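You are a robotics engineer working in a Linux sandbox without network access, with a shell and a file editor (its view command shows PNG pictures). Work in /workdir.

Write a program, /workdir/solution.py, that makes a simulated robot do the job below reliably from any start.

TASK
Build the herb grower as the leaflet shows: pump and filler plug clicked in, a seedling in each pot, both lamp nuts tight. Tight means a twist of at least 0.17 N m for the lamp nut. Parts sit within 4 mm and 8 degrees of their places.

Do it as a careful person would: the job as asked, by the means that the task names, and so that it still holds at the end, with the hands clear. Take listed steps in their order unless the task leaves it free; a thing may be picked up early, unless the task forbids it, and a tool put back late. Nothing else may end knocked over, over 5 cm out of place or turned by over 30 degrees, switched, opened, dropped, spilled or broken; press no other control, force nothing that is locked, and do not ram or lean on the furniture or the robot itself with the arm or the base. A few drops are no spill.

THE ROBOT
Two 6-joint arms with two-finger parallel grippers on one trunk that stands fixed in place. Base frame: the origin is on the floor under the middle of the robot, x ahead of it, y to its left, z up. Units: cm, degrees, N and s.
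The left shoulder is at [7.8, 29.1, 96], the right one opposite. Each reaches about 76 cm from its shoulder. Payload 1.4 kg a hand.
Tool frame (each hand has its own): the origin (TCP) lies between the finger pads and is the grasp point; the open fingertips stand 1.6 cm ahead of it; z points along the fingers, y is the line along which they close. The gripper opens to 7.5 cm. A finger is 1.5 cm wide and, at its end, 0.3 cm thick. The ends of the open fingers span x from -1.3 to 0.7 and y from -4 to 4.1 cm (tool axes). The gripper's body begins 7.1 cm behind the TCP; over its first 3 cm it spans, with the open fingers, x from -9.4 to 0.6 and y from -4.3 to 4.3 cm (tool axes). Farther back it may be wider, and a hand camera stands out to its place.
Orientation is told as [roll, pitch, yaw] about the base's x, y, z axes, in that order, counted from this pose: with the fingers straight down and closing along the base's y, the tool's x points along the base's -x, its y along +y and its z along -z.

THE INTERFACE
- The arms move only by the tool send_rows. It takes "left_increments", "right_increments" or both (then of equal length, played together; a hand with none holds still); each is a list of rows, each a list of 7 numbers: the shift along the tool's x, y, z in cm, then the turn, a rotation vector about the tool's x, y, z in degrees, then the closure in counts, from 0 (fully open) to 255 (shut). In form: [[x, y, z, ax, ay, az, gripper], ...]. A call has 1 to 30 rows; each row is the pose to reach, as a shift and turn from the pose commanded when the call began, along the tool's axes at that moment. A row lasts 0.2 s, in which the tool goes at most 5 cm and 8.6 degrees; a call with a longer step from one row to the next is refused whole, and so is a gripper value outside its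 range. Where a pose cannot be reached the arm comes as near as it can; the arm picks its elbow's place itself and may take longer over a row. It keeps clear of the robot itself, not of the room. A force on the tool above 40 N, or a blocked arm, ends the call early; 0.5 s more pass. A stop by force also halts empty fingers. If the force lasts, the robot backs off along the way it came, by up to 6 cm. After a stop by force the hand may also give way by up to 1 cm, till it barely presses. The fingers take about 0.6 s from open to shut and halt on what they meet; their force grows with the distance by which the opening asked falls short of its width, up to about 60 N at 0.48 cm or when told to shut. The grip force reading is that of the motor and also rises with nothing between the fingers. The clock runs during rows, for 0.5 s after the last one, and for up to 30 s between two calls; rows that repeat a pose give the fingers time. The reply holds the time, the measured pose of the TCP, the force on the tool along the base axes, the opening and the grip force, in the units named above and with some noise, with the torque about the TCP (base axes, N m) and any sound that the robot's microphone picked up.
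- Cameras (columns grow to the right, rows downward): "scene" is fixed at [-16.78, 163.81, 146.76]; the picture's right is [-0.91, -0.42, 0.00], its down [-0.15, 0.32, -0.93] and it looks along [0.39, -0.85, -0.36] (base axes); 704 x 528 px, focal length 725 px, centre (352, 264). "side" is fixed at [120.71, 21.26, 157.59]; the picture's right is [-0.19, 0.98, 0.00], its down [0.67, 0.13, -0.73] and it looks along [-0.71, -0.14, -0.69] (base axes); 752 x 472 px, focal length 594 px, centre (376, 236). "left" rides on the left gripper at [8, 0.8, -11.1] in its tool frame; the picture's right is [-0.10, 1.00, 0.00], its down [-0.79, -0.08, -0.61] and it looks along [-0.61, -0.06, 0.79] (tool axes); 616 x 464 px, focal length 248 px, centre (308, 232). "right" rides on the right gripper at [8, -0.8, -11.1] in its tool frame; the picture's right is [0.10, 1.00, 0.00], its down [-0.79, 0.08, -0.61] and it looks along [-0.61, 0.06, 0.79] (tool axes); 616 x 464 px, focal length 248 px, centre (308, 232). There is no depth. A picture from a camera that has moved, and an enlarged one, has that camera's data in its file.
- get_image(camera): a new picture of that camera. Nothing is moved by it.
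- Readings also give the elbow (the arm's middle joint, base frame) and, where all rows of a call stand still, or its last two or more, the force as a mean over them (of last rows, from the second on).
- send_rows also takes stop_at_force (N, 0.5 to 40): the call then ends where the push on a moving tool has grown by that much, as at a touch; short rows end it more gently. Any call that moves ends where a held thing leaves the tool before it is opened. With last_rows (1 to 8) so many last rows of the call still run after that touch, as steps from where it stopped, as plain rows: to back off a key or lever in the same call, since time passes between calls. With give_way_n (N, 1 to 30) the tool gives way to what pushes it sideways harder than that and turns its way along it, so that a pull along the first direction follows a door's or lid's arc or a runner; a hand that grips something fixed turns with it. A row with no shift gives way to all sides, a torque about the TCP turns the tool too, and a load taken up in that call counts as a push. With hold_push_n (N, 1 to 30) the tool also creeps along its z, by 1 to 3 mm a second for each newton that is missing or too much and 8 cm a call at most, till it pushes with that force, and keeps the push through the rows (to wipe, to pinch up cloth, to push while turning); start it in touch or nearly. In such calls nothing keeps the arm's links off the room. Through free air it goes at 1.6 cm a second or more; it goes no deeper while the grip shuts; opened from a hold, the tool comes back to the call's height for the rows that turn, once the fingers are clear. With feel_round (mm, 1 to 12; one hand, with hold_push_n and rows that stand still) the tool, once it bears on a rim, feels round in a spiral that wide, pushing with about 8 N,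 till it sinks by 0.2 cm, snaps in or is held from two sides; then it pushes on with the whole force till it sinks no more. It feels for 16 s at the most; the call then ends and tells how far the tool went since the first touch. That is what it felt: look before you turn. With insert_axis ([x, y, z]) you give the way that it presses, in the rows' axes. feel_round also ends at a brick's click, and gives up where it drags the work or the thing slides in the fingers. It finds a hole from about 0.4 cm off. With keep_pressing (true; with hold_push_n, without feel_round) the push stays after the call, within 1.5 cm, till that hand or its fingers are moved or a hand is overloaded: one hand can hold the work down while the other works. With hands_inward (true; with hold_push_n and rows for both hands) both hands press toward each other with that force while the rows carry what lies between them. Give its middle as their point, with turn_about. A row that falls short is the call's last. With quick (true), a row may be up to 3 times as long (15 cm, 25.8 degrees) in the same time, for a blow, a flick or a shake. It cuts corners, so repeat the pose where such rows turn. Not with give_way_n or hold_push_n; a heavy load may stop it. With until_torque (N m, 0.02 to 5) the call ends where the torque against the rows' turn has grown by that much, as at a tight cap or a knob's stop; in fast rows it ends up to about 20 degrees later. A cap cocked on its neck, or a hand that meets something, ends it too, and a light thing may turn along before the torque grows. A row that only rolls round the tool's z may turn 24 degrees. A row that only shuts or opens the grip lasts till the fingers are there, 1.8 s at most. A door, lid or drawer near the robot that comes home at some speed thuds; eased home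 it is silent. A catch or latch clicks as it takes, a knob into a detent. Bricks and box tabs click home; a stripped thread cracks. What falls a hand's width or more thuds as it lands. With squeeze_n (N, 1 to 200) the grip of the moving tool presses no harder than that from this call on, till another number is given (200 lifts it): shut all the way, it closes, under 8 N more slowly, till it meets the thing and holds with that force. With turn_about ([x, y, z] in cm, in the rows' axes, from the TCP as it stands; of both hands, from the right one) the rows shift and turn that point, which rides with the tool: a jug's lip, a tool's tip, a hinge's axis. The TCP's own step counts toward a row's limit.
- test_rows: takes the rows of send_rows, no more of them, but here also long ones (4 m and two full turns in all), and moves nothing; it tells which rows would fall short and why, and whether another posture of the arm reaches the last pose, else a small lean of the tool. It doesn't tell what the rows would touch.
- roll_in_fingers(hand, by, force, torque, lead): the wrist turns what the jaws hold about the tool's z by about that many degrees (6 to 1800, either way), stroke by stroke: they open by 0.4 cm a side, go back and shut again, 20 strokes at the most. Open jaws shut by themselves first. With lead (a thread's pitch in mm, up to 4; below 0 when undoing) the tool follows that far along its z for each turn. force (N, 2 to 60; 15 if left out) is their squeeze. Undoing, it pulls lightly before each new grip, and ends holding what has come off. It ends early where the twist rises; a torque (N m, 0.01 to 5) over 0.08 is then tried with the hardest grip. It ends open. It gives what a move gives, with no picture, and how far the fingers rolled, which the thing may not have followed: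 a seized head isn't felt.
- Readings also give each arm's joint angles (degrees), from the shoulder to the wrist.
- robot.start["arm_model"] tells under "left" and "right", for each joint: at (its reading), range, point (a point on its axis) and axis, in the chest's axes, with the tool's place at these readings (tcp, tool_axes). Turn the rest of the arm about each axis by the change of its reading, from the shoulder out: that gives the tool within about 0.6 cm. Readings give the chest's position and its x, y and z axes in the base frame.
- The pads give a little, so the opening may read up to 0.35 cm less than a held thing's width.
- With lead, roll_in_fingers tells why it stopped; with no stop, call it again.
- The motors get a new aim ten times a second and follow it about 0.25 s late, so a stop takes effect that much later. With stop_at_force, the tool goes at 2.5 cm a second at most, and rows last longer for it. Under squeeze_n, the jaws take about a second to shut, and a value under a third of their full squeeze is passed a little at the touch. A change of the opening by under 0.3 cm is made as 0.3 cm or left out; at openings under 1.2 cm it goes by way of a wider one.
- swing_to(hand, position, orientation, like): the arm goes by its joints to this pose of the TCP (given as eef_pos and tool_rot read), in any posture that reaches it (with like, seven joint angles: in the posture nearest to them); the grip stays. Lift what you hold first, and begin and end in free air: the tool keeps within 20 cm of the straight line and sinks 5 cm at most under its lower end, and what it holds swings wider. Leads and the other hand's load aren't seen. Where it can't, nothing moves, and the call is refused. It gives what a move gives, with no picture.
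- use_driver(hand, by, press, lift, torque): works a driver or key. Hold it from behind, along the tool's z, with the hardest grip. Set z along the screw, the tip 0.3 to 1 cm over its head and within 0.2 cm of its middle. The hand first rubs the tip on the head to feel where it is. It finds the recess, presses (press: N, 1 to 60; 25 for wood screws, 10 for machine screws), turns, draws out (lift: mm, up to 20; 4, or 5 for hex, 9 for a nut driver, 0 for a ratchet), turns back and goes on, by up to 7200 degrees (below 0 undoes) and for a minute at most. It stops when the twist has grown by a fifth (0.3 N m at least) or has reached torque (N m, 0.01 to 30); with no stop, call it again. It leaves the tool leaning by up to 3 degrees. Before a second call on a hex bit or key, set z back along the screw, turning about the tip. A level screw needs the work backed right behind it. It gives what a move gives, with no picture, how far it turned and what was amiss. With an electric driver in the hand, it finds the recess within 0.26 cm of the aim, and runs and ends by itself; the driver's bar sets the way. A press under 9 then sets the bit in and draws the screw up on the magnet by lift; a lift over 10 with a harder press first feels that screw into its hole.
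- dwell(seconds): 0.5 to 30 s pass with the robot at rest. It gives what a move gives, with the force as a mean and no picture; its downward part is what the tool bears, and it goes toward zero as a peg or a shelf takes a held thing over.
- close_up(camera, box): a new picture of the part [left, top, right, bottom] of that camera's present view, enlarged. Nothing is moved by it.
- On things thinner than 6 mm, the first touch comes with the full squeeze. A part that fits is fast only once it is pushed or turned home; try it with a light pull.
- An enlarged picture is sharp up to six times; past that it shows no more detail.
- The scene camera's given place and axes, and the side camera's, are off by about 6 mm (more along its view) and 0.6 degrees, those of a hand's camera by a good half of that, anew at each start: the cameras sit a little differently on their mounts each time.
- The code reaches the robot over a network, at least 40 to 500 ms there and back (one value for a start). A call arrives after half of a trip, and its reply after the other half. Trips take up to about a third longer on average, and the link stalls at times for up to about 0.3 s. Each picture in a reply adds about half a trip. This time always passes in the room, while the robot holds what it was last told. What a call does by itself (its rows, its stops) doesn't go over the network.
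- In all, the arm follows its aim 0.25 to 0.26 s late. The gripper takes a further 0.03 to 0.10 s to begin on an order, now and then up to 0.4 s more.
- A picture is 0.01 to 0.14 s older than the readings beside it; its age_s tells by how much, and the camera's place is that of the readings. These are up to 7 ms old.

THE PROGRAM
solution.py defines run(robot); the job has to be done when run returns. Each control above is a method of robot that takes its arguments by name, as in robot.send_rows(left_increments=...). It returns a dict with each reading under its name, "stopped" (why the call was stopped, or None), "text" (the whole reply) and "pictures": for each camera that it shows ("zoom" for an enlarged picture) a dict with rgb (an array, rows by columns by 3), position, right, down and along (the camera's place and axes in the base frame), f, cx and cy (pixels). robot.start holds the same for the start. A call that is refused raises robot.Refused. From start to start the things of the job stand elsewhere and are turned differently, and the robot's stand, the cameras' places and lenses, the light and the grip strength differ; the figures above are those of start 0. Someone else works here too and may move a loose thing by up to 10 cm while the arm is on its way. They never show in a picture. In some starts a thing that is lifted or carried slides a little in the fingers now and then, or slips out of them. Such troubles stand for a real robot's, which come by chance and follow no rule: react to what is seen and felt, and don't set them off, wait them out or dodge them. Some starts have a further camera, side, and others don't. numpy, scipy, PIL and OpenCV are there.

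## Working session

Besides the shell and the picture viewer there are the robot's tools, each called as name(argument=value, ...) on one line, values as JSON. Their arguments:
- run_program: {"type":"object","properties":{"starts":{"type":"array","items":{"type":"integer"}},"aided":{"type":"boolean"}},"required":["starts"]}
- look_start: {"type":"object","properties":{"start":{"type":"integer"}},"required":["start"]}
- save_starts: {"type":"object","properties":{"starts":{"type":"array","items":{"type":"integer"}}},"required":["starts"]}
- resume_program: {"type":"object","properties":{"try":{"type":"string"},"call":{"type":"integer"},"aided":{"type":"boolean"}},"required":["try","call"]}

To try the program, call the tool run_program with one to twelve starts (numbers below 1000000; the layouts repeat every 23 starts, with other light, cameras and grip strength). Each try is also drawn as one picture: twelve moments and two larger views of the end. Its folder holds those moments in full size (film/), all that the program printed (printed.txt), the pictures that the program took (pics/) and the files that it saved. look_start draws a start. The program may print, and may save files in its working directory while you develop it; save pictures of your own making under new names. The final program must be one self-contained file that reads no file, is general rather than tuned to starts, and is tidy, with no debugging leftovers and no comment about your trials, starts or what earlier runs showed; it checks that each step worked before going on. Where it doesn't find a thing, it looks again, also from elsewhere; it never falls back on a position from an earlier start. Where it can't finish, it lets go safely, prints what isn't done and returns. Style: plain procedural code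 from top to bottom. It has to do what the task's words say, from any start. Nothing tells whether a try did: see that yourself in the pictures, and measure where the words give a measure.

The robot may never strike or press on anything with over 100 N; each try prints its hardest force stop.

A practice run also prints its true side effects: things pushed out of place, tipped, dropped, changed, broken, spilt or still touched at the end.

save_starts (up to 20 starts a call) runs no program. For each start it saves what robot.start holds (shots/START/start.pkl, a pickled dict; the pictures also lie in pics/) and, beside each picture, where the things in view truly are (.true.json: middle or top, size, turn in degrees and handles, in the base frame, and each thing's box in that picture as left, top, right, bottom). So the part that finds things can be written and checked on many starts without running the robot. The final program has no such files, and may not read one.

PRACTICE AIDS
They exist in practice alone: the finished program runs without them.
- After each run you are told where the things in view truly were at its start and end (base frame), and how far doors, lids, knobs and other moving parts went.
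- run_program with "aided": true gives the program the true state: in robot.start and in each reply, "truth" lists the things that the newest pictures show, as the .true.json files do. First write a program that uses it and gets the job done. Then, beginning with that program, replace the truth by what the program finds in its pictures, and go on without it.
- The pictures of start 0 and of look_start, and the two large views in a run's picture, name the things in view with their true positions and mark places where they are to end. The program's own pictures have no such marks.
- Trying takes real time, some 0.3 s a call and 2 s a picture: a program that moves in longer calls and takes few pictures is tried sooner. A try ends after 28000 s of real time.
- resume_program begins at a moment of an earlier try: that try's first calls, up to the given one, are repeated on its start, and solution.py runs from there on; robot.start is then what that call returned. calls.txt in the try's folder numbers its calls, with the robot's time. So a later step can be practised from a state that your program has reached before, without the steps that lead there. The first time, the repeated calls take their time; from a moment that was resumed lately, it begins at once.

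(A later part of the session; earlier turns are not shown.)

```bash
cd /workdir && cat src/plan.py
```

```text
# ---------------------------------------------------------------- keeping clear of things

def world_of(bodies, other_arm):
    return dict(bodies=bodies, skin=np.vstack([apply(body["T"], body["shape"]["skin"]) for body in bodies]), other=other_arm)


def world_for(hand, *but):
    """What an arm has to keep clear of: the scene and the other arm, less its own load and some bodies."""
    bodies = [body for body in JOB["scene"] if all(body is not other for other in (ARMS[hand]["load"], *but))]
    return world_of(bodies, robot_bodies(other_of(hand)))


def other_of(hand):
    return HANDS[hand == "left"]


def room_of(movers, world, most=2.5):
    """The least distance from some bodies to a world, told up to `most`."""
    points = np.vstack([apply(body["T"], body["shape"]["skin"]) for body in movers])
    near = world["skin"][np.all((world["skin"] > points.min(0) - most) & (world["skin"] < points.max(0) + most), axis=1)]
    least = clearances(points, world["bodies"], most).min()
    return min(least, clearances(near, movers, most).min()) if len(near) and least > 0 else least


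def room_at(hand, q, width, world, carried=None, most=2.5):
    """How clear of a world an arm is, with a body and its place in the tool's frame if it carries one.

    The fingers, whose shape and place are known best, may come 0.4 cm nearer than the rest."""
    arm = arm_bodies(hand, q, width)
    load = [dict(carried[0], T=arm[0]["T"] @ carried[1])] if carried else []
    least = most
    for movers, grace in ((arm[:1] + load, 0), (arm[1:3], 0.4), (arm[5:], -0.5), (arm[4:5], -0.5)):
        least = min(least, room_of(movers, world, least - grace) + grace)
        if least < 0.4:
            return least
    points = np.vstack([apply(body["T"], body["shape"]["skin"][::3]) for body in arm + load])
    return clearances(points, world["other"], least + 5).min() - 5


def raised(q, by):
    return np.clip(q + [0, -by, 0, 0.7 * by, 0, 0], np.minimum(q, JOINT_LOW + 8), np.maximum(q, JOINT_HIGH - 8))


def route(hand, goal):
    """A clear path of joint angles from where an arm is to a goal, or None."""
    arm, world = ARMS[hand], world_for(hand)
    carried = arm["load"] and (arm["load"], arm["grasp"])
    ends = [arm["true"], goal]
    places = [chain(hand, q)[0][:3, 3] for q in ends]
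    rooms = [room_at(hand, q, arm["width"], world, carried) for q in ends]
    chance = np.random.default_rng(1)
    detours = [[]] + [[raised(ends[0], a), raised(goal, b)] for a, b in sorted(itertools.product((0, 6, 14, 26), repeat=2), key=sum)[1:]]
    for spread in np.linspace(0.2, 1, 60):
        detours.append([np.clip(raised(q, 25 * spread) + chance.normal(0, 15 * spread, 6), JOINT_LOW + 12, JOINT_HIGH - 12) for q in ends])

    def clear(q):
        place = chain(hand, q)[0][:3, 3]
        needed = min(2.0, *(0.7 * room - 0.1 + 0.2 * math.dist(place, end) for room, end in zip(rooms, places)))
        return room_at(hand, q, arm["width"], world, carried) > needed
    for detour in detours:
        legs = [(a, b) for a, b in zip([ends[0]] + detour, detour + [goal]) if np.any(a != b)]
        if all(map(clear, chance.permutation([q for a, b in legs for q in by_joints(hand, a, b, 1.5, 5)]))):
            return [q for a, b in legs for q in by_joints(hand, a, b)] + [goal]
    return None


def path_through(hand, poses):
    path = [reach(hand, T, 0.5) for T in poses]
    if any(q is None for q in path):
        raise Trouble("a pose is out of the %s arm's reach" % hand)
    return path


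def strain(q):
    """A cost for joints that are near the ends of their ranges, endless beyond them."""
    spare = leeway(q)
    return np.where(spare.min(-1) > 3, (ramp(spare, np.array([10, 10, 30, 15, 15, 15]), 0) ** 2).sum(-1) * 4, np.inf)


def viewpoints(hand, point, distance, toward):
    """Joint angles from which a hand's camera has a free view of a point, from as near a direction as may be."""
    arm, world = ARMS[hand], world_for(hand)
    turns = np.array([tool_turn(*angles) for angles in
                      itertools.product(range(-180, 180, 15), range(-40, 61, 10), (-30, -15, 0, 15, 30))])
    poses = np.tile(np.eye(4), (len(turns), 1, 1))
    sight = turns @ unit([-0.3, 0, 1])
    poses[:, :3, :3], poses[:, :3, 3] = turns, point - distance * sight - turns @ arm["mount"][:3, 3]
    q = joints_for(hand, poses)
    cost = strain(q) + 8 * sight @ unit(toward) + np.abs(np.nan_to_num(q) - arm["true"]).max(1) / 150
    for i in np.argsort(cost)[:min(150, np.isfinite(cost).sum())]:
        free = cast(point - distance * sight[i], sight[i:i + 1], world["bodies"] + world["other"])[0][0] > distance - 3.5
        if free and reach(hand, poses[i]) is not None and \
                room_at(hand, q[i], arm["width"], world, arm["load"] and (arm["load"], arm["grasp"])) > 2:
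            yield q[i]


def go(hand, goal):
    path = route(hand, goal)
    if path is None:
        raise Trouble("no clear way for the %s arm" % hand)
    travel(hand, path)


def travel(hand, path):
    """Follow a path through free air. The tool then stands near its command, which corrects a count lost at a stop."""
    arm = ARMS[hand]
    arm["lead"] = np.zeros(6)
    follow(hand, path)
    if max(np.divide(gap(arm["command"], arm["read"]), (0.7, 2))) > 1:
        say('resync', gap(arm["command"], arm["read"]))  # DEV
        arm.update(command=arm["read"], aim=arm["T"])


def park(hand):
    """Take an arm up and to its own side."""
    if abs(ARMS[hand]["true"] - parked(hand)).max() > 5:
        go(hand, parked(hand))


def parked(hand):
    return ARMS[hand].get("post", np.array([35 * SIDE[hand], -15, 100, 60, 0, 0]))


def face_tank(hand):
    """Choose the wrist angles with which a parked arm watches the tank."""
    def cost(q):
        C = chain(hand, q)[0] @ ARMS[hand]["mount"]
        return angle(C[:3, :3] @ [0, -0.35, 1], middle_of(*of_kind("tank")) + 5 * UP - C[:3, 3]) + 0.3 * abs(q[4]) + 0.1 * abs(q[3] - 60)
    wrists = itertools.product(range(0, 81, 8), range(-64, 65, 8), range(-100, 101, 10))
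    ARMS[hand]["post"] = min((np.r_[parked(hand)[:3], wrist] for wrist in wrists), key=cost)


def nearer_hand(point):
    return HANDS[int(point[1] < 0)]


def aim(hand, point, distance, toward=UP):
    """Bring a hand's camera to where it sees a point. Tells whether that could be done."""
    for q in itertools.islice(viewpoints(hand, point, distance, toward), 3):
        path = route(hand, q)
        if path:
            travel(hand, path)
            return True
    return False


# ---------------------------------------------------------------- choosing grasps and the way to a seat

# For each part: its width where it is gripped, the squeeze, the turn about its axis that changes nothing, the depth to
# which it goes into its seat, and the grips: place along its length, height of the fingertips on it and a cost.
WIDTHS = dict(pump=2.78, deck=2.98, plug=2.9, pot=4.58, seedling=2.98, post=1.38, bar=3.8, nut=2.36)
SQUEEZES = dict(pump=200, deck=200, plug=200, pot=10, seedling=5, post=200, bar=200, nut=200)
SYMMETRY = dict(pump=15, deck=180, plug=15, pot=15, seedling=15, post=90, bar=180, nut=15)
DEPTHS = dict(pump=0.8, deck=0.7, plug=0.6, pot=3.2, seedling=4.0, post=3.15, bar=2.2, nut=0.9)
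GRIPS = dict(pump=((0, 1.15, 0),), deck=((0, 1.3, 0),), plug=((0, 0.8, 0),), pot=((0, 3.1, 0),), seedling=((0, 3.6, 0),),
             post=((0, 12.5, 0), (0, 10, 0), (0, 7, 1), (0, 3.5, 2)), nut=((0, 0.2, 0),),
             bar=tuple((x, 0.2, x * x / 12) for x in (0, -3, 3, -6, 6, -9, 9, -13, 13)))
FALLS = dict(pot=0.4, seedling=1.1)
PAD = 0.9
TIP = np.array([(-0.7, 0, 0.65), (0.4, 0, 0.65), (0.7, 0, -0.1), (-1.25, 0, -0.1)])


def grasps_of(kind):
    """Tool poses in a part's frame that hold it, and their costs."""
    headings = range(0, 180, 15) if kind == "deck" else (0,)
    tilts = range(-60, 61, 5) if kind in ("deck", "bar") else range(-135, 136, 5)
    grasps, costs = [], []
    for (x, tips, cost), heading, tilt in itertools.product(GRIPS[kind], headings, tilts):
        R = tool_turn(heading, tilt)
        if kind == "post":
            x = np.sign(tilt) * (0.42 - (np.sign(tilt) * TIP @ R[0]).max())
        grasps.append(pose([x, 0, tips - (TIP @ R[2]).min()], R) @ pose([0, 0, -PAD]))
        costs.append(cost)
    return np.array(grasps), np.array(costs)


def spins_of(kind):
    return np.array([pose(R=turn([0, 0, a])) for a in range(0, 360, SYMMETRY[kind])])


def awkwardness(hand, tools):
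    """A cost for tool poses that are strained, tilted or far off; endless where out of reach or in the table."""
    lowest = np.min([tools[..., 2, :] @ np.r_[corner, 1] for corner in PALM_CORNERS], axis=0)
    far = ramp(np.linalg.norm(tools[..., :2, 3] - ARM_BASE[hand][:2], axis=-1), 45, 80)
    return np.where(lowest > JOB["table"] + 0.5, strain(joints_for(hand, tools)) + 5 * far + 3 * (1 + tools[..., 2, 2]), np.inf)


def over(hand, T, rise):
    """The tool pose from which to come down on a pose: straight above it, or drawn in where that is out of reach."""
    inward = unit((ARM_BASE[hand] - T[:3, 3]) * [1, 1, 0])
    poses = (shifted(T, rise * (UP + slant * inward)) for slant in (0, 0.15, 0.3))
    return next((above for above in poses if reach(hand, above) is not None), None)


def crowding(hand, T, rise, width, world):
    """A cost for how near the hand comes to things on its way down to a pose; endless where it can't get there."""
    above = over(hand, T, rise)
    rooms = []
    for share in (0, 1, 0.15, 0.35, 0.55, 0.78):
        q = None if above is None else reach(hand, between(T, above, share), 2)
        rooms.append(0 if q is None else room_at(hand, q, width, world, most=1.3))
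        if rooms[-1] < 0.5:
            return np.inf
    return 6 * (1.3 - min(rooms[1:])) + 2 * (1.3 - rooms[0])


def free_rests(body, count=200):
    """Poses in which a part could be put down for a while, on the mat or the table, well clear of edges and all else."""
    kind, mat = body["kind"], of_kind("mat")[0]
    chance, rests = np.random.default_rng(int(JOB["reply"]["time"])), []
    tilts = [tilt for tilt in RESTS[kind] if tilt not in (45, 180)]
    for _ in range(60 * count):
        place = apply(mat["T"], chance.uniform(-1, 1, 3) * [58, 22, 0] + JOB["table"] * UP)
        floor = "mat" if clearances(place[None], [mat])[0] < 0 else "table"
        T = resting(kind, *place[:2], JOB[floor], chance.choice(tilts + tilts[-1:]), chance.uniform(0, 360))["T"]
        points = apply(T, body["shape"]["skin"])
        rim = cv2.convexHull(np.float32([apply(one["T"], one["shape"]["points"])[:, :2] for one in of_kind(floor)]))
        if all(cv2.pointPolygonTest(rim, point[:2], True) > (1 if floor == "mat" else 4) for point in points[::3]) and \
                clearances(points, [one for one in JOB["scene"] if one is not body and one["kind"] not in ("table", floor)], 1.6).min() > 1.5:
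            rests.append(T)
            if len(rests) == count:
                break
    return rests


def plan_moves(body, seat, rests):
    """The cheapest way to get a part to its seat, by way of any of the rests, as (hand, tool pose, next rest) for the
    first move, with the cost of them all. The next rest is None if it goes straight there. Gives None if there is no way."""
    kind = body["kind"]
    grasps, costs = grasps_of(kind)
    stations = np.array([body["T"], shifted(seat, FALLS.get(kind, 0) * UP)] + rests)
    tools = stations[:, None, None] @ spins_of(kind) @ grasps[:, None]
    table = np.stack([awkwardness(hand, tools) for hand in HANDS], 1) + costs[:, None]
    tools = np.broadcast_to(tools[:, None], (*table.shape, 4, 4))
    checked, feared, worlds = np.zeros(table.shape, bool), 0, {}
    for count in range(3000):
        if count % 20 == 0:
            feared += 0.5
            table[~checked] += 0.5
            best = table.min(3).reshape(len(stations), -1)
        totals, trail = np.r_[0, np.full(len(stations) - 1, np.inf)], []
        for _ in range(4):
            holding = totals[:, None] + best
            arriving = holding.min(0) + best + 12
            totals = arriving.min(1)
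            trail.append((totals[1], holding.argmin(0), arriving.argmin(1)))
        moves = int(np.argmin([total for total, _, _ in trail]))
        if np.isinf(trail[moves][0]):
            return None
        used, station = [], 1
        for _, sources, holds in trail[moves::-1]:
            used += [(station, holds[station]), (sources[holds[station]], holds[station])]
            station = used[-1][0]
        entries = [(n, *divmod(hold, len(grasps))) for n, hold in used]
        entries = [(*entry, table[entry].argmin()) for entry in entries]
        doubtful = sorted(entry for entry in entries if not checked[entry])
        if not doubtful:
            print('   plan',kind,round(trail[moves][0],1),checked.sum(),*['\n      %s %s %s tilt %d th %d c%.1f %s'%(HANDS[e[1]][0],e[0],stations[e[0]][:3,3],angle(stations[e[0]][:3,2],UP),np.degrees(np.arctan2(-grasps[e[2]][2,0],-grasps[e[2]][2,2])),table[e],joints_for(HANDS[e[1]],tools[e]).round()) for e in entries[::-1]])  # DEV
            return HANDS[entries[-1][1]], tools[entries[-1]], stations[entries[-2][0]] if moves else None, trail[moves][0]
        n, h, k, _ = entry = doubtful[0]
        if (n, h) not in worlds:
            worlds[n, h] = world_with(HANDS[h], body, stations[n])
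        table[entry] += crowding(HANDS[h], tools[entry], rise_of(kind, n == 1), opening_for(kind, n == 1), worlds[n, h]) - feared
        checked[entry], best[n, h * len(grasps) + k] = True, table[n, h, k].min()
    return None


def rise_of(kind, seated):
    return (6.5 if kind == "pump" else DEPTHS[kind] + 2) if seated else 5


def opening_for(kind, seated):
    return WIDTHS[kind] + (0.8 if seated else 1.5)


def world_with(hand, body, T):
    """The world as it would be with a part elsewhere and the other arm parked."""
    bodies = [dict(other, T=T) if other is body else other for other in JOB["scene"]]
    return world_of(bodies, arm_bodies(other_of(hand), parked(other_of(hand)), 7.5))
```

```bash
cd /workdir && cat src/skills.py src/job.py
```

```text
# ---------------------------------------------------------------- fine moves

# The joints' stiffness in N m a radian, and the angles by which their friction can hold them off their aim.
STIFFNESS = np.array([80.0, 80.0, 80.0, 10.0, 10.0, 10.0])
STICKING = np.array([0.3, 0.3, 0.5, 0.7, 0.7, 0.6])


def led(hand, T):
    """The pose to aim at: as far beyond the one wanted as the joints' friction has been found to need."""
    lead = ARMS[hand]["lead"]
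    return pose(T[:3, 3] + lead[:3], turn(lead[3:]) @ T[:3, :3])


def miss_of(hand, T):
    return np.r_[T[:3, 3] - ARMS[hand]["T"][:3, 3], turn_of(T @ inv(ARMS[hand]["T"]))]


def glide(hand, T, step=1.0):
    follow(hand, path_through(hand, in_steps(ARMS[hand]["aim"], [led(hand, T)], step, 6)))
    return miss_of(hand, T)


def home_in(hand, T, within=0.08, tries=5):
    for _ in range(tries):
        miss = glide(hand, T)
        say('   home', miss, ARMS[hand]["force"])  # DEV
        if np.all(np.abs(miss) < within * np.array([1, 1, 1.5, 8, 8, 8])):
            return
        ARMS[hand]["lead"] += 0.7 * np.clip(miss, -0.5, 0.5)


def set_fingers(hand, width, squeeze=200):
    arm = ARMS[hand]
    arm["counts"] = counts_for(width)
    for _ in range(4):
        before = arm["width"]
        send({hand: [arm["command"]]}, squeeze_n=squeeze)
        say('   fingers', arm["width"], JOB["reply"][hand + "_grip_force"], arm["force"])  # DEV
        if min(abs(arm["width"] - before), abs(arm["width"] - width)) < 0.12:
            return


def bearing(hand, q, point, force):
    """How far the joints have to be asked beyond where they are, to push with a force at a point."""
    _, places, axes = chain(hand, q)
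    return np.degrees(np.cross(axes, point - places) @ force / 100 / STIFFNESS)


# ---------------------------------------------------------------- close looks

def look(cameras, points, margin):
    """Enlarged views of some points and what is round them, from those of the cameras that have any in their picture."""
    return [take(camera, np.vstack([points + margin * nudge for nudge in NUDGES])) for camera in cameras
            for view in [camera_now(camera)] if in_picture(view, *project(view, points), 10).any()]


def grower():
    return [body for body in JOB["scene"] if body["kind"] == "tank" or body.get("seated")]


def refit(views, groups, reaches=(0.5, 0.25, 0.12)):
    """Fit bodies anew, but let none that is round spin about its axis."""
    round_ones = [(body, body["T"]) for group in groups for body in group[0] if SYMMETRY.get(body["kind"], 180) < 90]
    lines = fit(views, groups, JOB["scene"], reaches)
    shot(views, lines)  # DEV
    for body, before in round_ones:
        body["T"] = body["T"] @ pose(R=turn(-turn_of(inv(before) @ body["T"]) * UP))
    say('  refit', *['%s n%d m%.2f %s |' % (g[0][0]['kind'], g[0][0]['seen'], g[0][0]['match'], truly(g[0][0])) for g in groups])  # DEV


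def measure(hand, cameras, points, host=None):
    """Find how a load sits in the hand, and where the grower stands."""
    arm = ARMS[hand]
    before = arm["grasp"]  # DEV
    views = look(cameras, points, 12 if arm["load"]["kind"] == "deck" else 4)
    mount = inv(arm["T"]) @ views[0]["eye"]["T"]
    posts = [body for body in grower() if body["kind"] == "post"]
    refit(views, [([arm["load"]], (0.3, 0.08, 0.3, 1, 5, 1), arm["T"][:3, :3]),
                  ([body for body in grower() if body["kind"] != "post"], (0.1, 0.1, 0.03, 0.02, 0.02, 0.4), np.eye(3))] +
          [([post], (0.2, 0.2, 0.05, 1, 1, 1), np.eye(3)) for post in posts])
    arm["grasp"] = inv(arm["T"]) @ arm["load"]["T"]
    say('  grasp changed', apply(arm["grasp"] @ inv(before), [0, 0, PAD]) - [0, 0, PAD], turn_of(arm["grasp"] @ inv(before)), 'eye', gap(arm["T"] @ mount, views[0]["eye"]["T"]))  # DEV


# ---------------------------------------------------------------- taking and putting

def pick(hand, body, T):
    arm, kind = ARMS[hand], body["kind"]
    hold = inv(body["T"]) @ T
    park(other_of(hand))
    arm["counts"] = counts_for(opening_for(kind, False))
    go(hand, joints_for(hand, over(hand, T, 5)))
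    refit(look([hand], middle_of(body), body["shape"]["radius"] + 1.5), [([body], (0.4, 0.4, 0.03, 1, 1, 4), np.eye(3))])
    T = body["T"] @ hold
    home_in(hand, between(T, arm["T"], 0.4), 0.2)
    home_in(hand, T, 0.1, 3)
    set_fingers(hand, 0, SQUEEZES[kind])
    grasp = inv(arm["T"]) @ body["T"]
    arm.update(load=body, grasp=shifted(grasp, [0, -apply(grasp @ hold, [0, 0, PAD])[1], 0]))
    glide(hand, over(hand, T, 5))


def carry(hand, station, seated):
    """Bring a load over a place, turned as suits the arm best. Gives that turn."""
    arm, kind = ARMS[hand], ARMS[hand]["load"]["kind"]
    world, rise = world_with(hand, arm["load"], station), rise_of(kind, seated)
    tools = station @ spins_of(kind) @ inv(arm["grasp"])
    costs = [cost + (cost < np.inf and crowding(hand, shifted(T, 0.4 * UP), rise - 0.4, opening_for(kind, seated) - 0.3, world))
             for T, cost in zip(tools, awkwardness(hand, tools))]
    if min(costs) == np.inf:
        raise Trouble("the %s can't be put there as it is held" % kind)
    go(hand, joints_for(hand, over(hand, tools[np.argmin(costs)], rise)))
    return spins_of(kind)[np.argmin(costs)]


def let_go(hand, rise, seated):
    arm = ARMS[hand]
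    kind, arm["load"] = arm["load"]["kind"], None
    set_fingers(hand, opening_for(kind, seated))
    glide(hand, over(hand, arm["T"], rise))


def set_down(hand, rest):
    arm, body = ARMS[hand], ARMS[hand]["load"]
    rest = rest @ carry(hand, rest, False)
    measure(hand, [hand], apply(body["T"], body["shape"]["points"]))
    T = rest @ inv(arm["grasp"])
    home_in(hand, shifted(T, 0.8 * UP), 0.15)
    glide(hand, shifted(T, -0.1 * UP), 0.4)
    let_go(hand, 5, False)
    body["T"] = rest
    refit(look([hand], middle_of(body), body["shape"]["radius"] + 1.5), [([body], (0.4, 0.4, 0.03, 1, 1, 4), np.eye(3))])


def dip(hand, poses):
    """Rise to the first of some poses and come down through the rest, each joint from the same side every time."""
    path = path_through(hand, [led(hand, T) for T in poses])
    wound = path[0] + np.where(path[0] > path[-1] - 0.02, STICKING, -STICKING)
    follow(hand, [wound] * 3 + path)
    miss = miss_of(hand, poses[-1])
    return miss


def find_mouth(hand, key, host, mouth, turned, sink=0.8):
    """Tap a point of the load round the mouth of its seat, a point of the host, and yield each time it drops in.

    `turned` gives the load's rotation for each height of that point over the mouth."""
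    arm, body = ARMS[hand], ARMS[hand]["load"]

    def poses(heights, aside):
        return [pose(apply(host["T"], mouth) + aside + h * UP, turned(h)) @ pose(-key) @ inv(arm["grasp"]) for h in heights]
    rim = 0.0
    for count in range(28):
        if count % 4 == 0:
            for _ in range(3):
                before = arm["grasp"]
                arm["lead"] += dip(hand, poses([1.6, 1.2, 0.9, 0.7, 0.55, 0.4], 0)) * [1, 1, 0, 1, 1, 1]
                measure(hand, [hand, other_of(hand)], np.vstack([apply(host["T"], mouth), arm["T"][:3, 3]]), host)
                if max(np.divide(gap(before @ pose(key), arm["grasp"] @ pose(key)), (0.3, 2.5))) < 1:
                    break
        aside = 0.045 * math.sqrt(count) * (count % 4 > 0) * turn([0, 0, 137.5 * count])[0]
        wanted = poses(np.r_[1.2, 0.8, 0.5, 0.25, 0.05, -0.1, -0.25, -0.45, -sink], aside)
        miss = dip(hand, wanted)
        landed = apply(body["T"], key) - apply(host["T"], mouth)
        say(' peck', count, aside[:2], 'landed', landed, 'miss', miss, arm["force"], truly(body))  # DEV
        if landed[2] < rim - 0.25:
            yield
        else:
            arm["lead"][:2] += 0.8 * (aside - landed)[:2]
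        rim = landed[2]
    raise Trouble("the %s doesn't go into its seat" % body["kind"])


def press(hand, T, point, force, rows=4):
    """Bear straight down on a point from a tool pose, then ease off. Tells whether something was heard to click."""
    q, = path_through(hand, [T])
    beyond = bearing(hand, q, point, -force * UP)
    follow(hand, [q + share * beyond for share in np.r_[np.linspace(0.3, 1, rows), 1, 1, 0.5, 0.5 / force]])
    say(' pressed', force, miss_of(hand, T), ARMS[hand]["force"])  # DEV
    return any(sound in JOB["reply"]["text"] for sound in ("snap", "click"))


def swing_bar(bar):
    """Draw one end of the bar nearer with the fingertips, till it lies so that a hand can take it."""
    plans = []
    turns = np.array([pose(R=tool_turn(heading, tilt)) for heading in range(-90, 91, 10) for tilt in range(20, 56, 5)])
    grasps, costs = grasps_of("bar")
    others = [body for body in JOB["scene"] if body is not bar and body["kind"] not in ("table", "mat")]
    for end in (-1, 1):
        spot, pivot = apply(bar["T"], [(14.3 * end, 0, 1.28), (-7 * end, 0, 0)])
        way = np.sign(np.cross(spot - pivot, -spot)[2])
        for swing in range(4, 29, 2):
            motion = about(pivot, way * swing * UP)
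            if room_of([dict(bar, T=motion @ bar["T"])], world_of(others, [])) < 0.4:
                break
            ease = min((awkwardness(hand, motion @ bar["T"] @ spins_of("bar") @ grasps[:, None]) + costs[:, None]).min() for hand in HANDS)
            for hand in HANDS:
                tools = np.array([pose(place) @ turns @ pose(-TIP[1] - PAD * UP) for place in (spot, apply(motion, spot))])
                cost = awkwardness(hand, tools).sum(0)
                plans.append((min(ease, 40) + cost.min() / 2 - swing / 2, hand, tools[:, cost.argmin()], motion))
    for cost, hand, (A, B), motion in sorted(plans, key=lambda plan: plan[0]):
        world = world_with(hand, bar, shifted(bar["T"], -UP))
        if cost + sum(crowding(hand, T, 4, 0, world) for T in (A, B)) < np.inf:
            break
    else:
        raise Trouble("the bar can't be drawn nearer")
    say('swing', cost, hand, A[:3, 3], B[:3, 3], turn_of(motion), joints_for(hand, A))  # DEV
    park(other_of(hand))
    ARMS[hand]["counts"] = 250
    go(hand, joints_for(hand, over(hand, A, 4)))
    home_in(hand, shifted(A, 0.6 * UP), 0.2)
    force = 4 * unit(B[:3, 3] - A[:3, 3]) - 7 * UP
    path = path_through(hand, [A] + in_steps(A, [B], 0.7))
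    pushes = [-3 * UP, -7 * UP, -7 * UP] + [force] * len(path) + [-3 * UP]
    follow(hand, [q + bearing(hand, q, chain(hand, q)[0][:3, 3], push) for q, push in zip(path[:1] * 3 + path + path[-1:], pushes)])
    say('pulled', miss_of(hand, B), ARMS[hand]["force"])  # DEV
    glide(hand, over(hand, B, 4))
    bar["T"] = motion @ bar["T"]
    refit([take(hand)], [([bar], (1.5, 1.5, 0.03, 0.1, 0.1, 6), np.eye(3))], (2.5, 1.5, 0.8, 0.4, 0.2))


# ---------------------------------------------------------------- getting to know the table

def find_ground(views):
    points = calibrate(views)
    note(JOB["reply"])
    table = find_table(views, points)
    JOB["scene"] = of_kind("trunk") + [table, find_board(points, table)]
    learn_gains(views, JOB["wood"], WOOD_RGB, 35)
    JOB["scene"] += find_fittings(views)


def get_to_know():
    """Learn the arms' faults and find everything, by a look round and then closer looks all over the mat."""
    views = survey()
    find_ground(views)
    mat = shifted(of_kind("mat")[0]["T"], JOB["mat"] * UP)
    JOB["scene"].append(dict(kind="unknown", shape=shape(solid(block(60, 25, 0, 7))), T=mat))
    for spot in apply(mat, [(x, 8 * (-1) ** i - 3, 5) for i, x in enumerate(np.linspace(-46, 46, 14))]):
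        hand = nearer_hand(spot)
        park(other_of(hand))
        if aim(hand, spot, 23):
            views.append(take(hand))
    find_ground(views)
    find_parts(views)
    return views
```

```bash
cd /workdir && cat dev/x1.py dev/x2.py dev/wrap.py
```

```text
def bring(body, seat):
    for _ in range(5):
        p = plan_moves(body, of_kind('tank')[0]['T'] @ seat, [])
        if not p or p[3] > 32: p = plan_moves(body, of_kind('tank')[0]['T'] @ seat, free_rests(body))
        if not p:
            swing_bar(body); keep('swung'); continue
        hand, T, rest, _ = p
        pick(hand, body, T)
        if rest is None: return hand
        set_down(hand, rest)
def insert(hand, seat):
    arm = ARMS[hand]; body = arm['load']; kind = body['kind']; tank = of_kind('tank')[0]
    seat = seat @ carry(hand, tank['T'] @ seat, True)
    keep('over ' + kind)
    measure(hand, [hand, other_of(hand)], apply(body['T'], body['shape']['points']))
    for _ in find_mouth(hand, np.zeros(3), tank, seat[:3, 3] + DEPTHS[kind] * UP, lambda h: (tank['T'] @ seat)[:3, :3]):
        T = shifted(arm['T'], ((tank['T'] @ seat)[2, 3] - body['T'][2, 3]) * UP)
        say('down', glide(hand, T, 0.4), arm['force'])
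        say('down', glide(hand, shifted(T, -2 * UP), 0.4), arm['force'])
        press(hand, arm['T'], body['T'][:3, 3], 10)
        say('seat', apply(inv(tank['T']), body['T'][:3, 3]))
        break
    let_go(hand, rise_of(kind, True), True)
    refit(look([hand, other_of(hand)], apply(body['T'], body['shape']['points']), 1.5), [([body], (0.2, 0.2, 0.5, 2, 2, 2), np.eye(3))])
    say('seat', apply(inv(tank['T']), body['T'][:3, 3]))
    body['seated'] = True; keep(kind)
def drop_in(hand, seat):
    arm = ARMS[hand]; body = arm['load']; kind = body['kind']; tank = of_kind('tank')[0]
    seat = seat @ carry(hand, shifted(tank['T'] @ seat, FALLS[kind] * UP), True)
    measure(hand, [hand, other_of(hand)], np.vstack([(tank['T'] @ seat)[:3, 3] + DEPTHS[kind] * UP, arm['T'][:3, 3]]))
    T = tank['T'] @ seat @ inv(arm['grasp'])
    home_in(hand, shifted(T, (DEPTHS[kind] + 0.3) * UP), 0.15)
    say('down', glide(hand, shifted(T, FALLS[kind] * UP), 0.5), arm['force'])
    let_go(hand, rise_of(kind, True), True)
    body['T'] = tank['T'] @ seat
    refit(look([hand, other_of(hand)], apply(body['T'], body['shape']['points']), 1.5), [([body], (0.2, 0.2, 0.5, 2, 2, 2), np.eye(3))])
    say('seat', apply(inv(tank['T']), body['T'][:3, 3]))
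    body['seated'] = True; keep(kind)
def run(robot):
    restore(robot, '019_start0', 348)
    tank = of_kind('tank')[0]
    for b in grower():
        z = dict(pump=.8, deck=5.3, plug=7.77, pot=3.15, seedling=3.5).get(b['kind'])
        if z: x = apply(inv(tank['T']), b['T'][:3, 3])[0]; b['T'] = tank['T'] @ pose([min((0,) + POT_HOLES, key=lambda a: abs(a - x)), 0, z])
    body = [b for b in of_kind('post') if not b.get('seated')][0]
    seat = pose([15.2, 0, 2.4]); insert(bring(body, seat), seat)
    bar = of_kind('bar')[0]; seat = pose([0, 0, 17.35])
    hand = bring(bar, seat); keep('bar held')

import pickle, time, sys, os, traceback
np.set_printoptions(precision=2, suppress=True, linewidth=200)
DEV = dict(log=[], n=0, t0=time.time())
def _strip(r):
    return {**{k: v for k, v in r.items() if k != 'arm_model'}, 'pictures': {c: {k: v for k, v in p.items() if k != 'rgb'} for c, p in r['pictures'].items()}}
class _Proxy:
    def __init__(s, robot): s.r = robot; s.start = robot.start; s.Refused = robot.Refused
    def __getattr__(s, name):
        def f(**kw):
            try: r = getattr(s.r, name)(**kw)
            except s.Refused as e:
                print('REFUSED', name, e); raise
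            DEV['n'] += 1; DEV['log'].append((name, kw, _strip(r)))
            if r.get('truth'): DEV['truth'] = r['truth']
            extra = [l for l in r['text'].split('\n') if not l.startswith(('time', 'left_', 'right_', 'chest', 'taken', 'left joints', 'right joints', 'truth'))]
            if extra and name == 'send_rows': print('    #%d' % DEV['n'], ' | '.join(extra)[:260])
            return r
        return f
def say(*a): print('[%d %.0fs]' % (DEV['n'], JOB['reply']['time']), *[round(float(x), 2) if isinstance(x, float) else x for x in a], flush=True)
def keep(tag=''):
    if not DEV.get('replay'): pickle.dump(({k: v for k, v in JOB.items() if k not in ('robot', 'reply', 'views')}, ARMS), open('state_%d.pkl' % DEV['n'], 'wb'))
    say('kept', tag)
def restore(robot, run, n):
    import glob
    J, A = pickle.load(open('/workdir/runs/%s/state_%d.pkl' % (run, n), 'rb'))
    JOB.clear(); JOB.update(J, robot=robot); ARMS.update(A); note(robot.start); DEV['n'] = n
    for b in of_kind(*COUNTS): b['shape'] = SHAPES[b['kind']]
    for a in ARMS.values(): a.setdefault('aim', a['T']); a.setdefault('lead', np.zeros(6))
def shot(views, lines, tag=''):
    ims = []
    for v in views:
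        im = np.uint8(255 * np.clip(v['balanced'][..., ::-1] / 255, 0, 1) ** 0.7).copy()
        for l in lines:
            if l['view'] is v:
                for q, g in zip(project(v, apply(l['body']['T'], l['local']))[0], l['good']): cv2.circle(im, (int(q[0] * 16), int(q[1] * 16)), 14, (255, 255, 0) if g else (0, 0, 255), -1, cv2.LINE_AA, 4)
        im = cv2.resize(im, (616, 464)); cv2.putText(im, '%d %s %s' % (DEV['n'], v['camera'], tag), (4, 20), 0, 0.7, (0, 255, 255), 2); ims.append(im)
    if ims: cv2.imwrite('f%04d.jpg' % DEV['n'], np.hstack(ims))
NAMES = {'grower tank': 'tank', 'pot deck': 'deck', 'grow pot': 'pot', 'seedling plug': 'seedling', 'lamp post': 'post', 'lamp bar': 'bar', 'water pump': 'pump', 'filler plug': 'plug', 'lamp nut': 'nut'}
def truly(b):
    c = middle_of(b); L = [t for t in DEV.get('truth') or [] if NAMES.get(t['name']) == b['kind']]
    if not L: return ''
    t = min(L, key=lambda t: np.linalg.norm(c - t['centre']))
    return 'err %s tilt %.1f/%s' % (c - t['centre'], angle(b['T'][:3, 2], UP), t['tilt'])
_print = print
def print(*a, **k):
    k.pop('flush', 0)
    if 'out' not in DEV: DEV['out'] = open('log.txt', 'w')
    _print(*a, file=DEV['out'], flush=True, **k)
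_run = run
def run(robot):
    DEV.update(log=[], n=0, t0=time.time(), truth=robot.start.get('truth'))
    try: _run(_Proxy(robot))
    except Exception: print(traceback.format_exc()); _print(traceback.format_exc()[-700:])
    finally:
        _print('real %.0f s, cpu %.0f s' % (time.time() - DEV['t0'], time.process_time()))
        if not DEV.get('replay'): pickle.dump((robot.start, DEV['log']), open('log.pkl', 'wb'))
```

```bash
cd /workdir && cat src/see.py src/fit.py src/find.py
```

```text
# ---------------------------------------------------------------- taking pictures

def project(view, points):
    """Pixel places and depths of points in a view."""
    C = view["eye"]["T"]
    local = (points - C[:3, 3]) @ C[:3, :3]
    depth = np.maximum(local[..., 2], 0.3)
    return view["f"] * local[..., :2] / depth[..., None] + view["centre"], local[..., 2]


def rays_of(view, pixels):
    flat = (pixels - view["centre"]) / view["f"]
    return unit(np.c_[flat, np.ones(len(flat))]) @ view["eye"]["T"][:3, :3].T


def in_picture(view, pixels, depth, border=3):
    return (depth > 2) & np.all((pixels > border) & (pixels < view["size"] - 1 - border), axis=-1)


def sample(image, pixels):
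    pixels = pixels.astype(np.float32)
    return cv2.remap(image, pixels[..., 0], pixels[..., 1], cv2.INTER_LINEAR, borderMode=cv2.BORDER_REPLICATE)


def ramp(values, nought, full):
    return np.clip((values - nought) / (full - nought), 0, 1)


def colours_of(rgb):
    """How well balanced pixels suit each of the named colours, from 0 to 1, along a last axis."""
    r, g, b = np.moveaxis(np.log(rgb + np.float32(12)), -1, 0)
    light = (r + g + b) / 3
    leaf = ramp(g - r, 0.05, 0.2) * ramp(g - b, 0.08, 0.25)
    blue = ramp(b - r, 0.3, 0.6) * ramp(b - g, 0.12, 0.3)
    plain = (1 - leaf) * (1 - blue)
    dark, ruddy = np.maximum(plain * ramp(light, 4.45, 4.0), ramp(light, 3.6, 3.2)), ramp(r - g, 0.12, 0.26)
    return np.stack([dark * (1 - 0.3 * ruddy),
                     dark * (0.7 + 0.3 * ruddy),
                     leaf * ramp(b - r, -0.5, -0.25),
                     blue,
                     plain * ramp(light, 4.2, 4.7) * ramp(b - r, -0.26, -0.13),
                     plain * ramp(light, 3.8, 4.2) * ramp(b - r, -0.36, -0.16),
                     plain * ramp(light, 3.9, 4.3) * ramp(b - r, -0.13, -0.28),
                     np.ones_like(light)], axis=-1)


def balance(view):
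    """Take the camera's brightness and colour cast out of a view."""
    view["balanced"] = cv2.GaussianBlur(view["rgb"] * np.float32(JOB["lenses"][view["camera"]]["gain"]), (0, 0), 0.6)


def covered_by(view, bodies):
    """The part of a picture that these bodies cover, with a rim round it."""
    u, v = np.meshgrid(np.arange(3.5, view["size"][0], 8), np.arange(3.5, view["size"][1], 8))
    who = cast(view["eye"]["T"][:3, 3], rays_of(view, np.c_[u.ravel(), v.ravel()]), bodies)[1].reshape(u.shape)
    return cv2.resize(cv2.dilate((who >= 0).astype(np.uint8), np.ones((3, 3))), tuple(view["size"].tolist())) > 0


def camera_now(camera):
    """A camera as it stands, without a picture."""
    lens = JOB["lenses"][camera]
    if camera in HANDS:
        return dict(lens, eye=dict(T=ARMS[camera]["T"] @ ARMS[camera]["mount"] @ seat_of(camera), doubt=(0.08, 0.1)))
    return dict(lens, eye=dict(T=lens["T"], doubt=(0.2, 0.06)))


def take(camera, points=None):
    """A view from a camera: the whole picture, or the part round some points, enlarged."""
    view = dict(camera_now(camera), camera=camera)
    if points is None:
        picture = JOB["robot"].get_image(camera=camera)["pictures"][camera]
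    else:
        pixels = np.clip(project(view, points)[0], 0, view["size"])
        half = np.clip((np.ptp(pixels, axis=0) / view["size"]).max(), 1 / 6, 1) * view["size"] / 2
        middle = np.clip((pixels.min(0) + pixels.max(0)) / 2, half, view["size"] - half)
        box = np.round(np.r_[middle - half, middle + half]).astype(int).tolist()
        picture = JOB["robot"].close_up(camera=camera, box=box)["pictures"]["zoom"]
    view.update(lens_of(picture), rgb=picture["rgb"], arms=robot_bodies("left") + robot_bodies("right"))
    if camera in HANDS:
        arm = ARMS[camera]
        view.update(q=arm["q"], way=arm["way"], read=camera_read(picture))
        view["eye"]["T"] = arm["mend"] @ view["read"] @ seat_of(camera)
    view["hidden"] = covered_by(view, view["arms"])
    balance(view)
    return view


# ---------------------------------------------------------------- fitting shapes to pictures

CONTRASTS = np.array([[0.33, 0.7, -0.35], [0.33, -0.7, -0.35], [0.33, 0.0, 0.7]], np.float32)


def outline(body, view, scene):
    """Points on the edges of a body that a view should show, with the colours expected on both sides."""
    origin = view["eye"]["T"][:3, 3]
    eye = apply(inv(body["T"]), origin)
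    a, b, left, right = body["shape"]["edges"].transpose(1, 0, 2)
    sees_left, sees_right = ((eye - a) * left).sum(1) > 0, ((eye - a) * right).sum(1) > 0
    shown = (sees_left != sees_right) | (sees_left & ((left * right).sum(1) < 0.5))
    a, b = a[shown], b[shown]
    spacing = np.maximum(4 * np.linalg.norm((a + b) / 2 - eye, axis=1) / view["f"], 0.05 + body["shape"]["radius"] / 80)
    local, which = along_edges(a, b, spacing)
    points = apply(body["T"], local)
    pixels, depth = project(view, points)
    keep = in_picture(view, pixels, depth)
    if keep.sum() < 6:
        return None
    local, points, pixels, depth, which = local[keep], points[keep], pixels[keep], depth[keep], which[keep]
    tangent = unit(project(view, points + 0.01 * unit(b - a)[which] @ body["T"][:3, :3].T)[0] - pixels)
    normal = tangent[:, ::-1] * [1, -1]
    scale = view["f"] / depth
    aside = np.maximum(1.2, 0.05 * scale)[:, None] * normal
    bodies = [body] + [other for other in scene if other is not body] + view["arms"]
    met, who, colour = [v.reshape(5, -1) for v in
                        cast(origin, rays_of(view, np.vstack([pixels + k * aside for k in (0, -1, 1, -3, 3)])), bodies)]
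    distance = np.linalg.norm(points - origin, axis=1)
    covered = (who > 0) & (met < distance - 0.3) & (who >= len(bodies) - len(view["arms"]))
    keep = (met[0] > distance - 0.15) & ~covered.any(0) & (who[1:3] == 0).any(0)
    keep &= (colour[1] != colour[2]) | ~np.isin(colour[1], (BLACK, BROWN))
    if keep.sum() < 6:
        return None
    return dict(body=body, view=view, local=local[keep], pixels=pixels[keep], normal=normal[keep], scale=scale[keep],
                colours=colour[1:3, keep].T, own=(who[1:3, keep] == 0).T)


def search_edges(line, reach):
    """Look across an outline, `reach` cm to either side, for the three likeliest edges at each point."""
    step = np.maximum(0.6, reach * line["scale"] / 14)
    steps = np.arange(-17, 18)
    across = line["pixels"][:, None] + (step[:, None] * steps)[..., None] * line["normal"][:, None]
    sideways = (line["normal"][:, ::-1] * [1, -1] * np.maximum(1.2, 0.04 * line["scale"])[:, None])[:, None]
    rgb = sum(sample(line["view"]["balanced"], across + k * sideways) for k in (-1, 0, 1)) / 3
    slope = np.linalg.norm((rgb[:, 2:] - rgb[:, :-2]) @ CONTRASTS, axis=2)
    before, here, after = slope[:, 1:-3], slope[:, 2:-2], slope[:, 3:-1]
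    place = (steps[3:-3] + np.clip(0.5 * (after - before) / np.maximum(2 * here - before - after, 1e-3), -0.5, 0.5))
    place *= step[:, None]
    score = here ** 2 / (here ** 2 + 12.0 ** 2) * (here >= before) * (here > after) * (here > 4)
    score *= np.abs(place) < (reach * line["scale"] + 2)[:, None]
    suits = np.take_along_axis(colours_of(rgb), line["colours"][:, None], 2)
    score *= (0.15 + 0.85 * suits[:, :-6, 0]) * (0.15 + 0.85 * suits[:, 6:, 1])
    best = np.argsort(-score, axis=1)[:, :3]
    line["found"], line["score"] = np.take_along_axis(place, best, 1), np.take_along_axis(score, best, 1)


def fit(views, groups, scene, reaches=(0.6, 0.25, 0.1), steady=False):
    """Move bodies, and within their doubt the cameras, till the outlines lie on the edges in the pictures.

    A group holds bodies that move as one, how far they may be from where they are believed to be, in cm and degrees,
    and the axes in which that is told. Each body is given the number of its outline points in view and the share of
    them that found an edge."""
    eyes = {id(view["eye"]): view["eye"] for view in views}.values()
    bodies = [body for group in groups for body in group[0]]
    pivots = [middle_of(group[0][0]) for group in groups] + [eye["T"][:3, 3].copy() for eye in eyes]
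    groups = groups + [([eye], (1e-3, 1e-3) if steady else eye["doubt"], np.eye(3)) for eye in eyes]
    number = {id(thing): i for i, group in enumerate(groups) for thing in group[0]}
    firmness = block_diag(*[axes / half ** 2 @ axes.T for _, doubt, axes in groups
                            for half in np.repeat(doubt, 6 // len(doubt)).reshape(2, 3)])
    slots, moved = np.arange(len(firmness)).reshape(-1, 6), np.zeros(len(firmness))
    lines = []
    for reach in reaches:
        lines = [line for view in views for body in bodies for line in [outline(body, view, scene)] if line]
        for line in lines:
            search_edges(line, reach)
        for width in np.array([0.7, 0.5, 0.35, 0.25, 0.2]) * reach:
            H, g = firmness.copy(), -firmness @ moved
            for line in lines:
                body, view = line["body"], line["view"]
                C = view["eye"]["T"]
                points = apply(body["T"], line["local"])
                pixels, depth = project(view, points)
                misses = line["found"] - ((pixels - line["pixels"]) * line["normal"]).sum(1)[:, None]
                trust = line["score"] / (1 + misses ** 2 / (1 + (1.5 * width * line["scale"][:, None]) ** 2)) ** 2
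                pick = np.arange(len(trust)), trust.argmax(1)
                noise = np.hypot(0.6, 0.03 * line["scale"])
                line["good"] = (np.abs(misses[pick]) < 2 * noise) & (line["score"][pick] > 0.08)
                weight = trust[pick] / (2 * noise) ** 2
                pull = np.c_[view["f"] * line["normal"], -((pixels - view["centre"]) * line["normal"]).sum(1)]
                pull = pull / np.maximum(depth, 1)[:, None] @ C[:3, :3].T
                i, j = number[id(body)], number[id(view["eye"])]
                J = np.c_[pull, np.radians(np.cross(points - pivots[i], pull)), -pull, -np.radians(np.cross(points - pivots[j], pull))]
                k = np.r_[slots[i], slots[j]]
                H[np.ix_(k, k)] += J.T @ (J * weight[:, None])
                g[k] += J.T @ (weight * misses[pick])
            change = np.linalg.solve(H, g)
            moved += change
            for group, pivot, step in zip(groups, pivots, change.reshape(-1, 6)):
                for thing in group[0]:
                    thing["T"] = shifted(about(pivot, step[3:]) @ thing["T"], step[:3])
                pivot += step[:3]
    for body in bodies:
        good = np.concatenate([line["good"] for line in lines if line["body"] is body] + [[False]])
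        body["seen"], body["match"] = len(good) - 1, good.mean()
    return lines


# ---------------------------------------------------------------- finding the parts

LOOK_ALIKES = (("tank",), ("deck",), ("bar",), ("plug",), ("nut",), ("pot", "pump", "seedling"), ("post",))
NUDGES = np.vstack([np.zeros(3), np.eye(3), -np.eye(3)])


def resting(kind, x, y, floor, tilt, yaw):
    """A part with its middle over a place, its axis tilted toward a direction and its lowest point on a floor."""
    form, R = SHAPES[kind], turn([0, 0, yaw]) @ turn([0, tilt, 0])
    middle = R @ form["middle"]
    return dict(kind=kind, shape=form, T=pose([x - middle[0], y - middle[1], floor - (form["points"] @ R[2]).min()], R))


def colour_map(views, z, known):
    """For each cell of the map at a height, how far the views agree on each colour there, leaving out known solids."""
    total = np.zeros((*MAP_SIZE, OTHER + 1), np.float32)
    for view in views:
        shown = np.float32(~view["hidden"])
        for pixels, depth in (project(view, points) for points in known):
            if depth.max() > 1:
                cv2.fillConvexPoly(shown, cv2.convexHull(np.int32(np.round(pixels[depth > 1]))), 0)
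        rgb, weight = from_above(view, view["balanced"], z), from_above(view, cv2.erode(shown, None), z) * sharpness(view, z)
        total[weight > 0.1] += colours_of(rgb[weight > 0.1]) * weight[weight > 0.1, None]
    return total / (total[..., OTHER:] + 0.2)


def likely_places(kind, colours):
    """Places and directions at which a colour map looks most like a part from above."""
    size = int(SHAPES[kind]["radius"] / CELL) + 8
    cells = (np.indices((2 * size + 1,) * 2).reshape(2, -1).T - size) * CELL
    rays = unit(np.c_[cells, np.full(len(cells), -500)])
    best, yaws = np.zeros(MAP_SIZE, np.float32), np.zeros(MAP_SIZE)
    for yaw in range(0, 180, 4) if size > 25 else (0,):
        seen = cast(500 * UP, rays, [resting(kind, 0, 0, 0, RESTS[kind][0], yaw)])[2].reshape(2 * size + 1, -1)
        inside = seen != OTHER
        around = ndimage.binary_dilation(inside, iterations=7) & ~ndimage.binary_dilation(inside, iterations=2)
        score = sum(cv2.filter2D(colours[..., colour] ** 2, -1, (seen == colour) / inside.sum() - around / around.sum())
                    for colour in np.unique(seen[inside]))
        yaws[score > best] = yaw
        best = np.maximum(best, score)
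    peaks = (best == ndimage.maximum_filter(best, 13)) & (best > 0.12) & JOB["on table"]
    return np.c_[MAP[peaks], yaws[peaks]][np.argsort(-best[peaks])]


def best_views(views, point, count=6):
    """The nearest views that show a point."""
    def shows(view):
        pixel, depth = project(view, point)
        return in_picture(view, pixel, depth, 10) and not view["hidden"][int(pixel[1]), int(pixel[0])]
    return sorted(filter(shows, views), key=lambda view: np.linalg.norm(view["eye"]["T"][:3, 3] - point) / view["f"])[:count]


def patches_of(views, point, radius, scene):
    """Bundles of sight lines round a point, with the colours seen and what the known things explain of them."""
    patches = []
    spacing = max(0.3, radius / 25)
    for view in views:
        origin = view["eye"]["T"][:3, 3]
        across = np.linalg.svd([point - origin])[2][1:]
        grid = np.mgrid[-radius:radius:spacing, -radius:radius:spacing].reshape(2, -1).T
        points = point + grid[np.linalg.norm(grid, axis=1) < radius] @ across
        pixels, depth = project(view, points)
        u, v = np.clip(np.round(pixels), 0, view["size"] - 1).astype(int).T
        keep = in_picture(view, pixels, depth) & ~view["hidden"][v, u]
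        rays, suits = unit(points[keep] - origin), colours_of(view["balanced"][v[keep], u[keep]])
        suits[:, OTHER] = 0.5
        depth, _, colour = cast(origin, rays, scene)
        patches.append(dict(origin=origin, rays=rays, suits=suits, depth=depth, area=spacing ** 2 / len(views),
                            explained=suits[np.arange(len(rays)), colour]))
    return patches


def likeness(body, patches):
    """How much more of the patches a body would explain, and how much of them it would cover, in cm2."""
    gain, area = 0.0, 0.0
    for patch in patches:
        depth, _, colour = cast(patch["origin"], patch["rays"], [body])
        k = np.flatnonzero(depth < patch["depth"])
        gain += (patch["suits"][k, colour[k]] - patch["explained"][k]).sum() * patch["area"]
        area += len(k) * patch["area"]
    return gain, area


def identify(views, kinds, x, y, yaw):
    """The part, of one of these kinds, that best explains what the views show at a place."""
    point = np.array([x, y, JOB["table"] + HEIGHTS[kinds[0]]])
    views = best_views(views, point)
    radius = max(SHAPES[kind]["radius"] for kind in kinds)
    patches = patches_of(views, point, radius + 2, JOB["scene"])
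    guesses = [resting(kind, x, y, JOB["table"] + floor, tilt, yaw + spin)
               for kind in kinds for tilt in RESTS[kind] for floor in ((1.6,) if kind == "post" else (0.1, 0.9))
               for spin in (range(0, 360, 30 if radius < 5 else 180) if tilt % 180 else (0,))]
    tried = []
    for guess in sorted(guesses, key=lambda guess: -likeness(guess, patches)[0]):
        if len(tried) < 5 and all(other["kind"] != guess["kind"] or angle(other["T"][:3, 2], guess["T"][:3, 2]) > 40
                                  for other in tried):
            for step in (1.0, 1.0, 0.7, 0.5, 0.3):
                nudged = [shifted(about(middle_of(guess), c * 40 / radius * UP) @ guess["T"], [a, b, 0]) for a, b, c in step * NUDGES]
                guess["T"] = max(nudged, key=lambda T: likeness(dict(guess, T=T), patches)[0])
            fit(views, [([guess], (1.5, 1.5, 0.7, 40 / radius, 40 / radius, 30), np.eye(3))], JOB["scene"], (1.0, 0.7, 0.4, 0.25), True)
            guess["gain"], guess["area"] = likeness(guess, patches)
            tried.append(guess)
    print('     ',round(x),round(y),len(views),*['%s %d g%.1f s%.2f m%.2f|'%(g['kind'],angle(g['T'][:3,2],UP),g['gain'],g['gain']/(g['area']+.01),g['match']) for g in sorted(tried,key=lambda guess: -guess["gain"] * (0.3 + guess["match"]))[:3]])  # DEV
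    return max(tried, key=lambda guess: guess["gain"] * (0.3 + guess["match"]))


def of_kind(*kinds):
    return [body for body in JOB["scene"] if body["kind"] in kinds]


def missing(kinds):
    return [kind for kind in kinds for _ in range(COUNTS[kind] - len(of_kind(kind)))]


def find_parts(views):
    """Add to the scene those missing parts that the views show, the plainest first."""
    for kinds, least in itertools.product(LOOK_ALIKES, (0.72, 0.6, 0.45)):
        if not missing(kinds):
            continue
        known = [apply(body["T"], body["shape"]["skin"]) for body in of_kind(*COUNTS, "board")]
        places = likely_places(kinds[0], colour_map(views, JOB["table"] + HEIGHTS[kinds[0]], known))
        for x, y, yaw in places[:len(missing(kinds)) + 3]:
            body = missing(kinds) and identify(views, sorted(set(missing(kinds))), x, y, yaw)
            if body and body["match"] > least and body["gain"] > 0.3 + 0.3 * body["area"]:
                JOB["scene"].append(body)


def forget(body):
    JOB["scene"] = [other for other in JOB["scene"] if other is not body]
```

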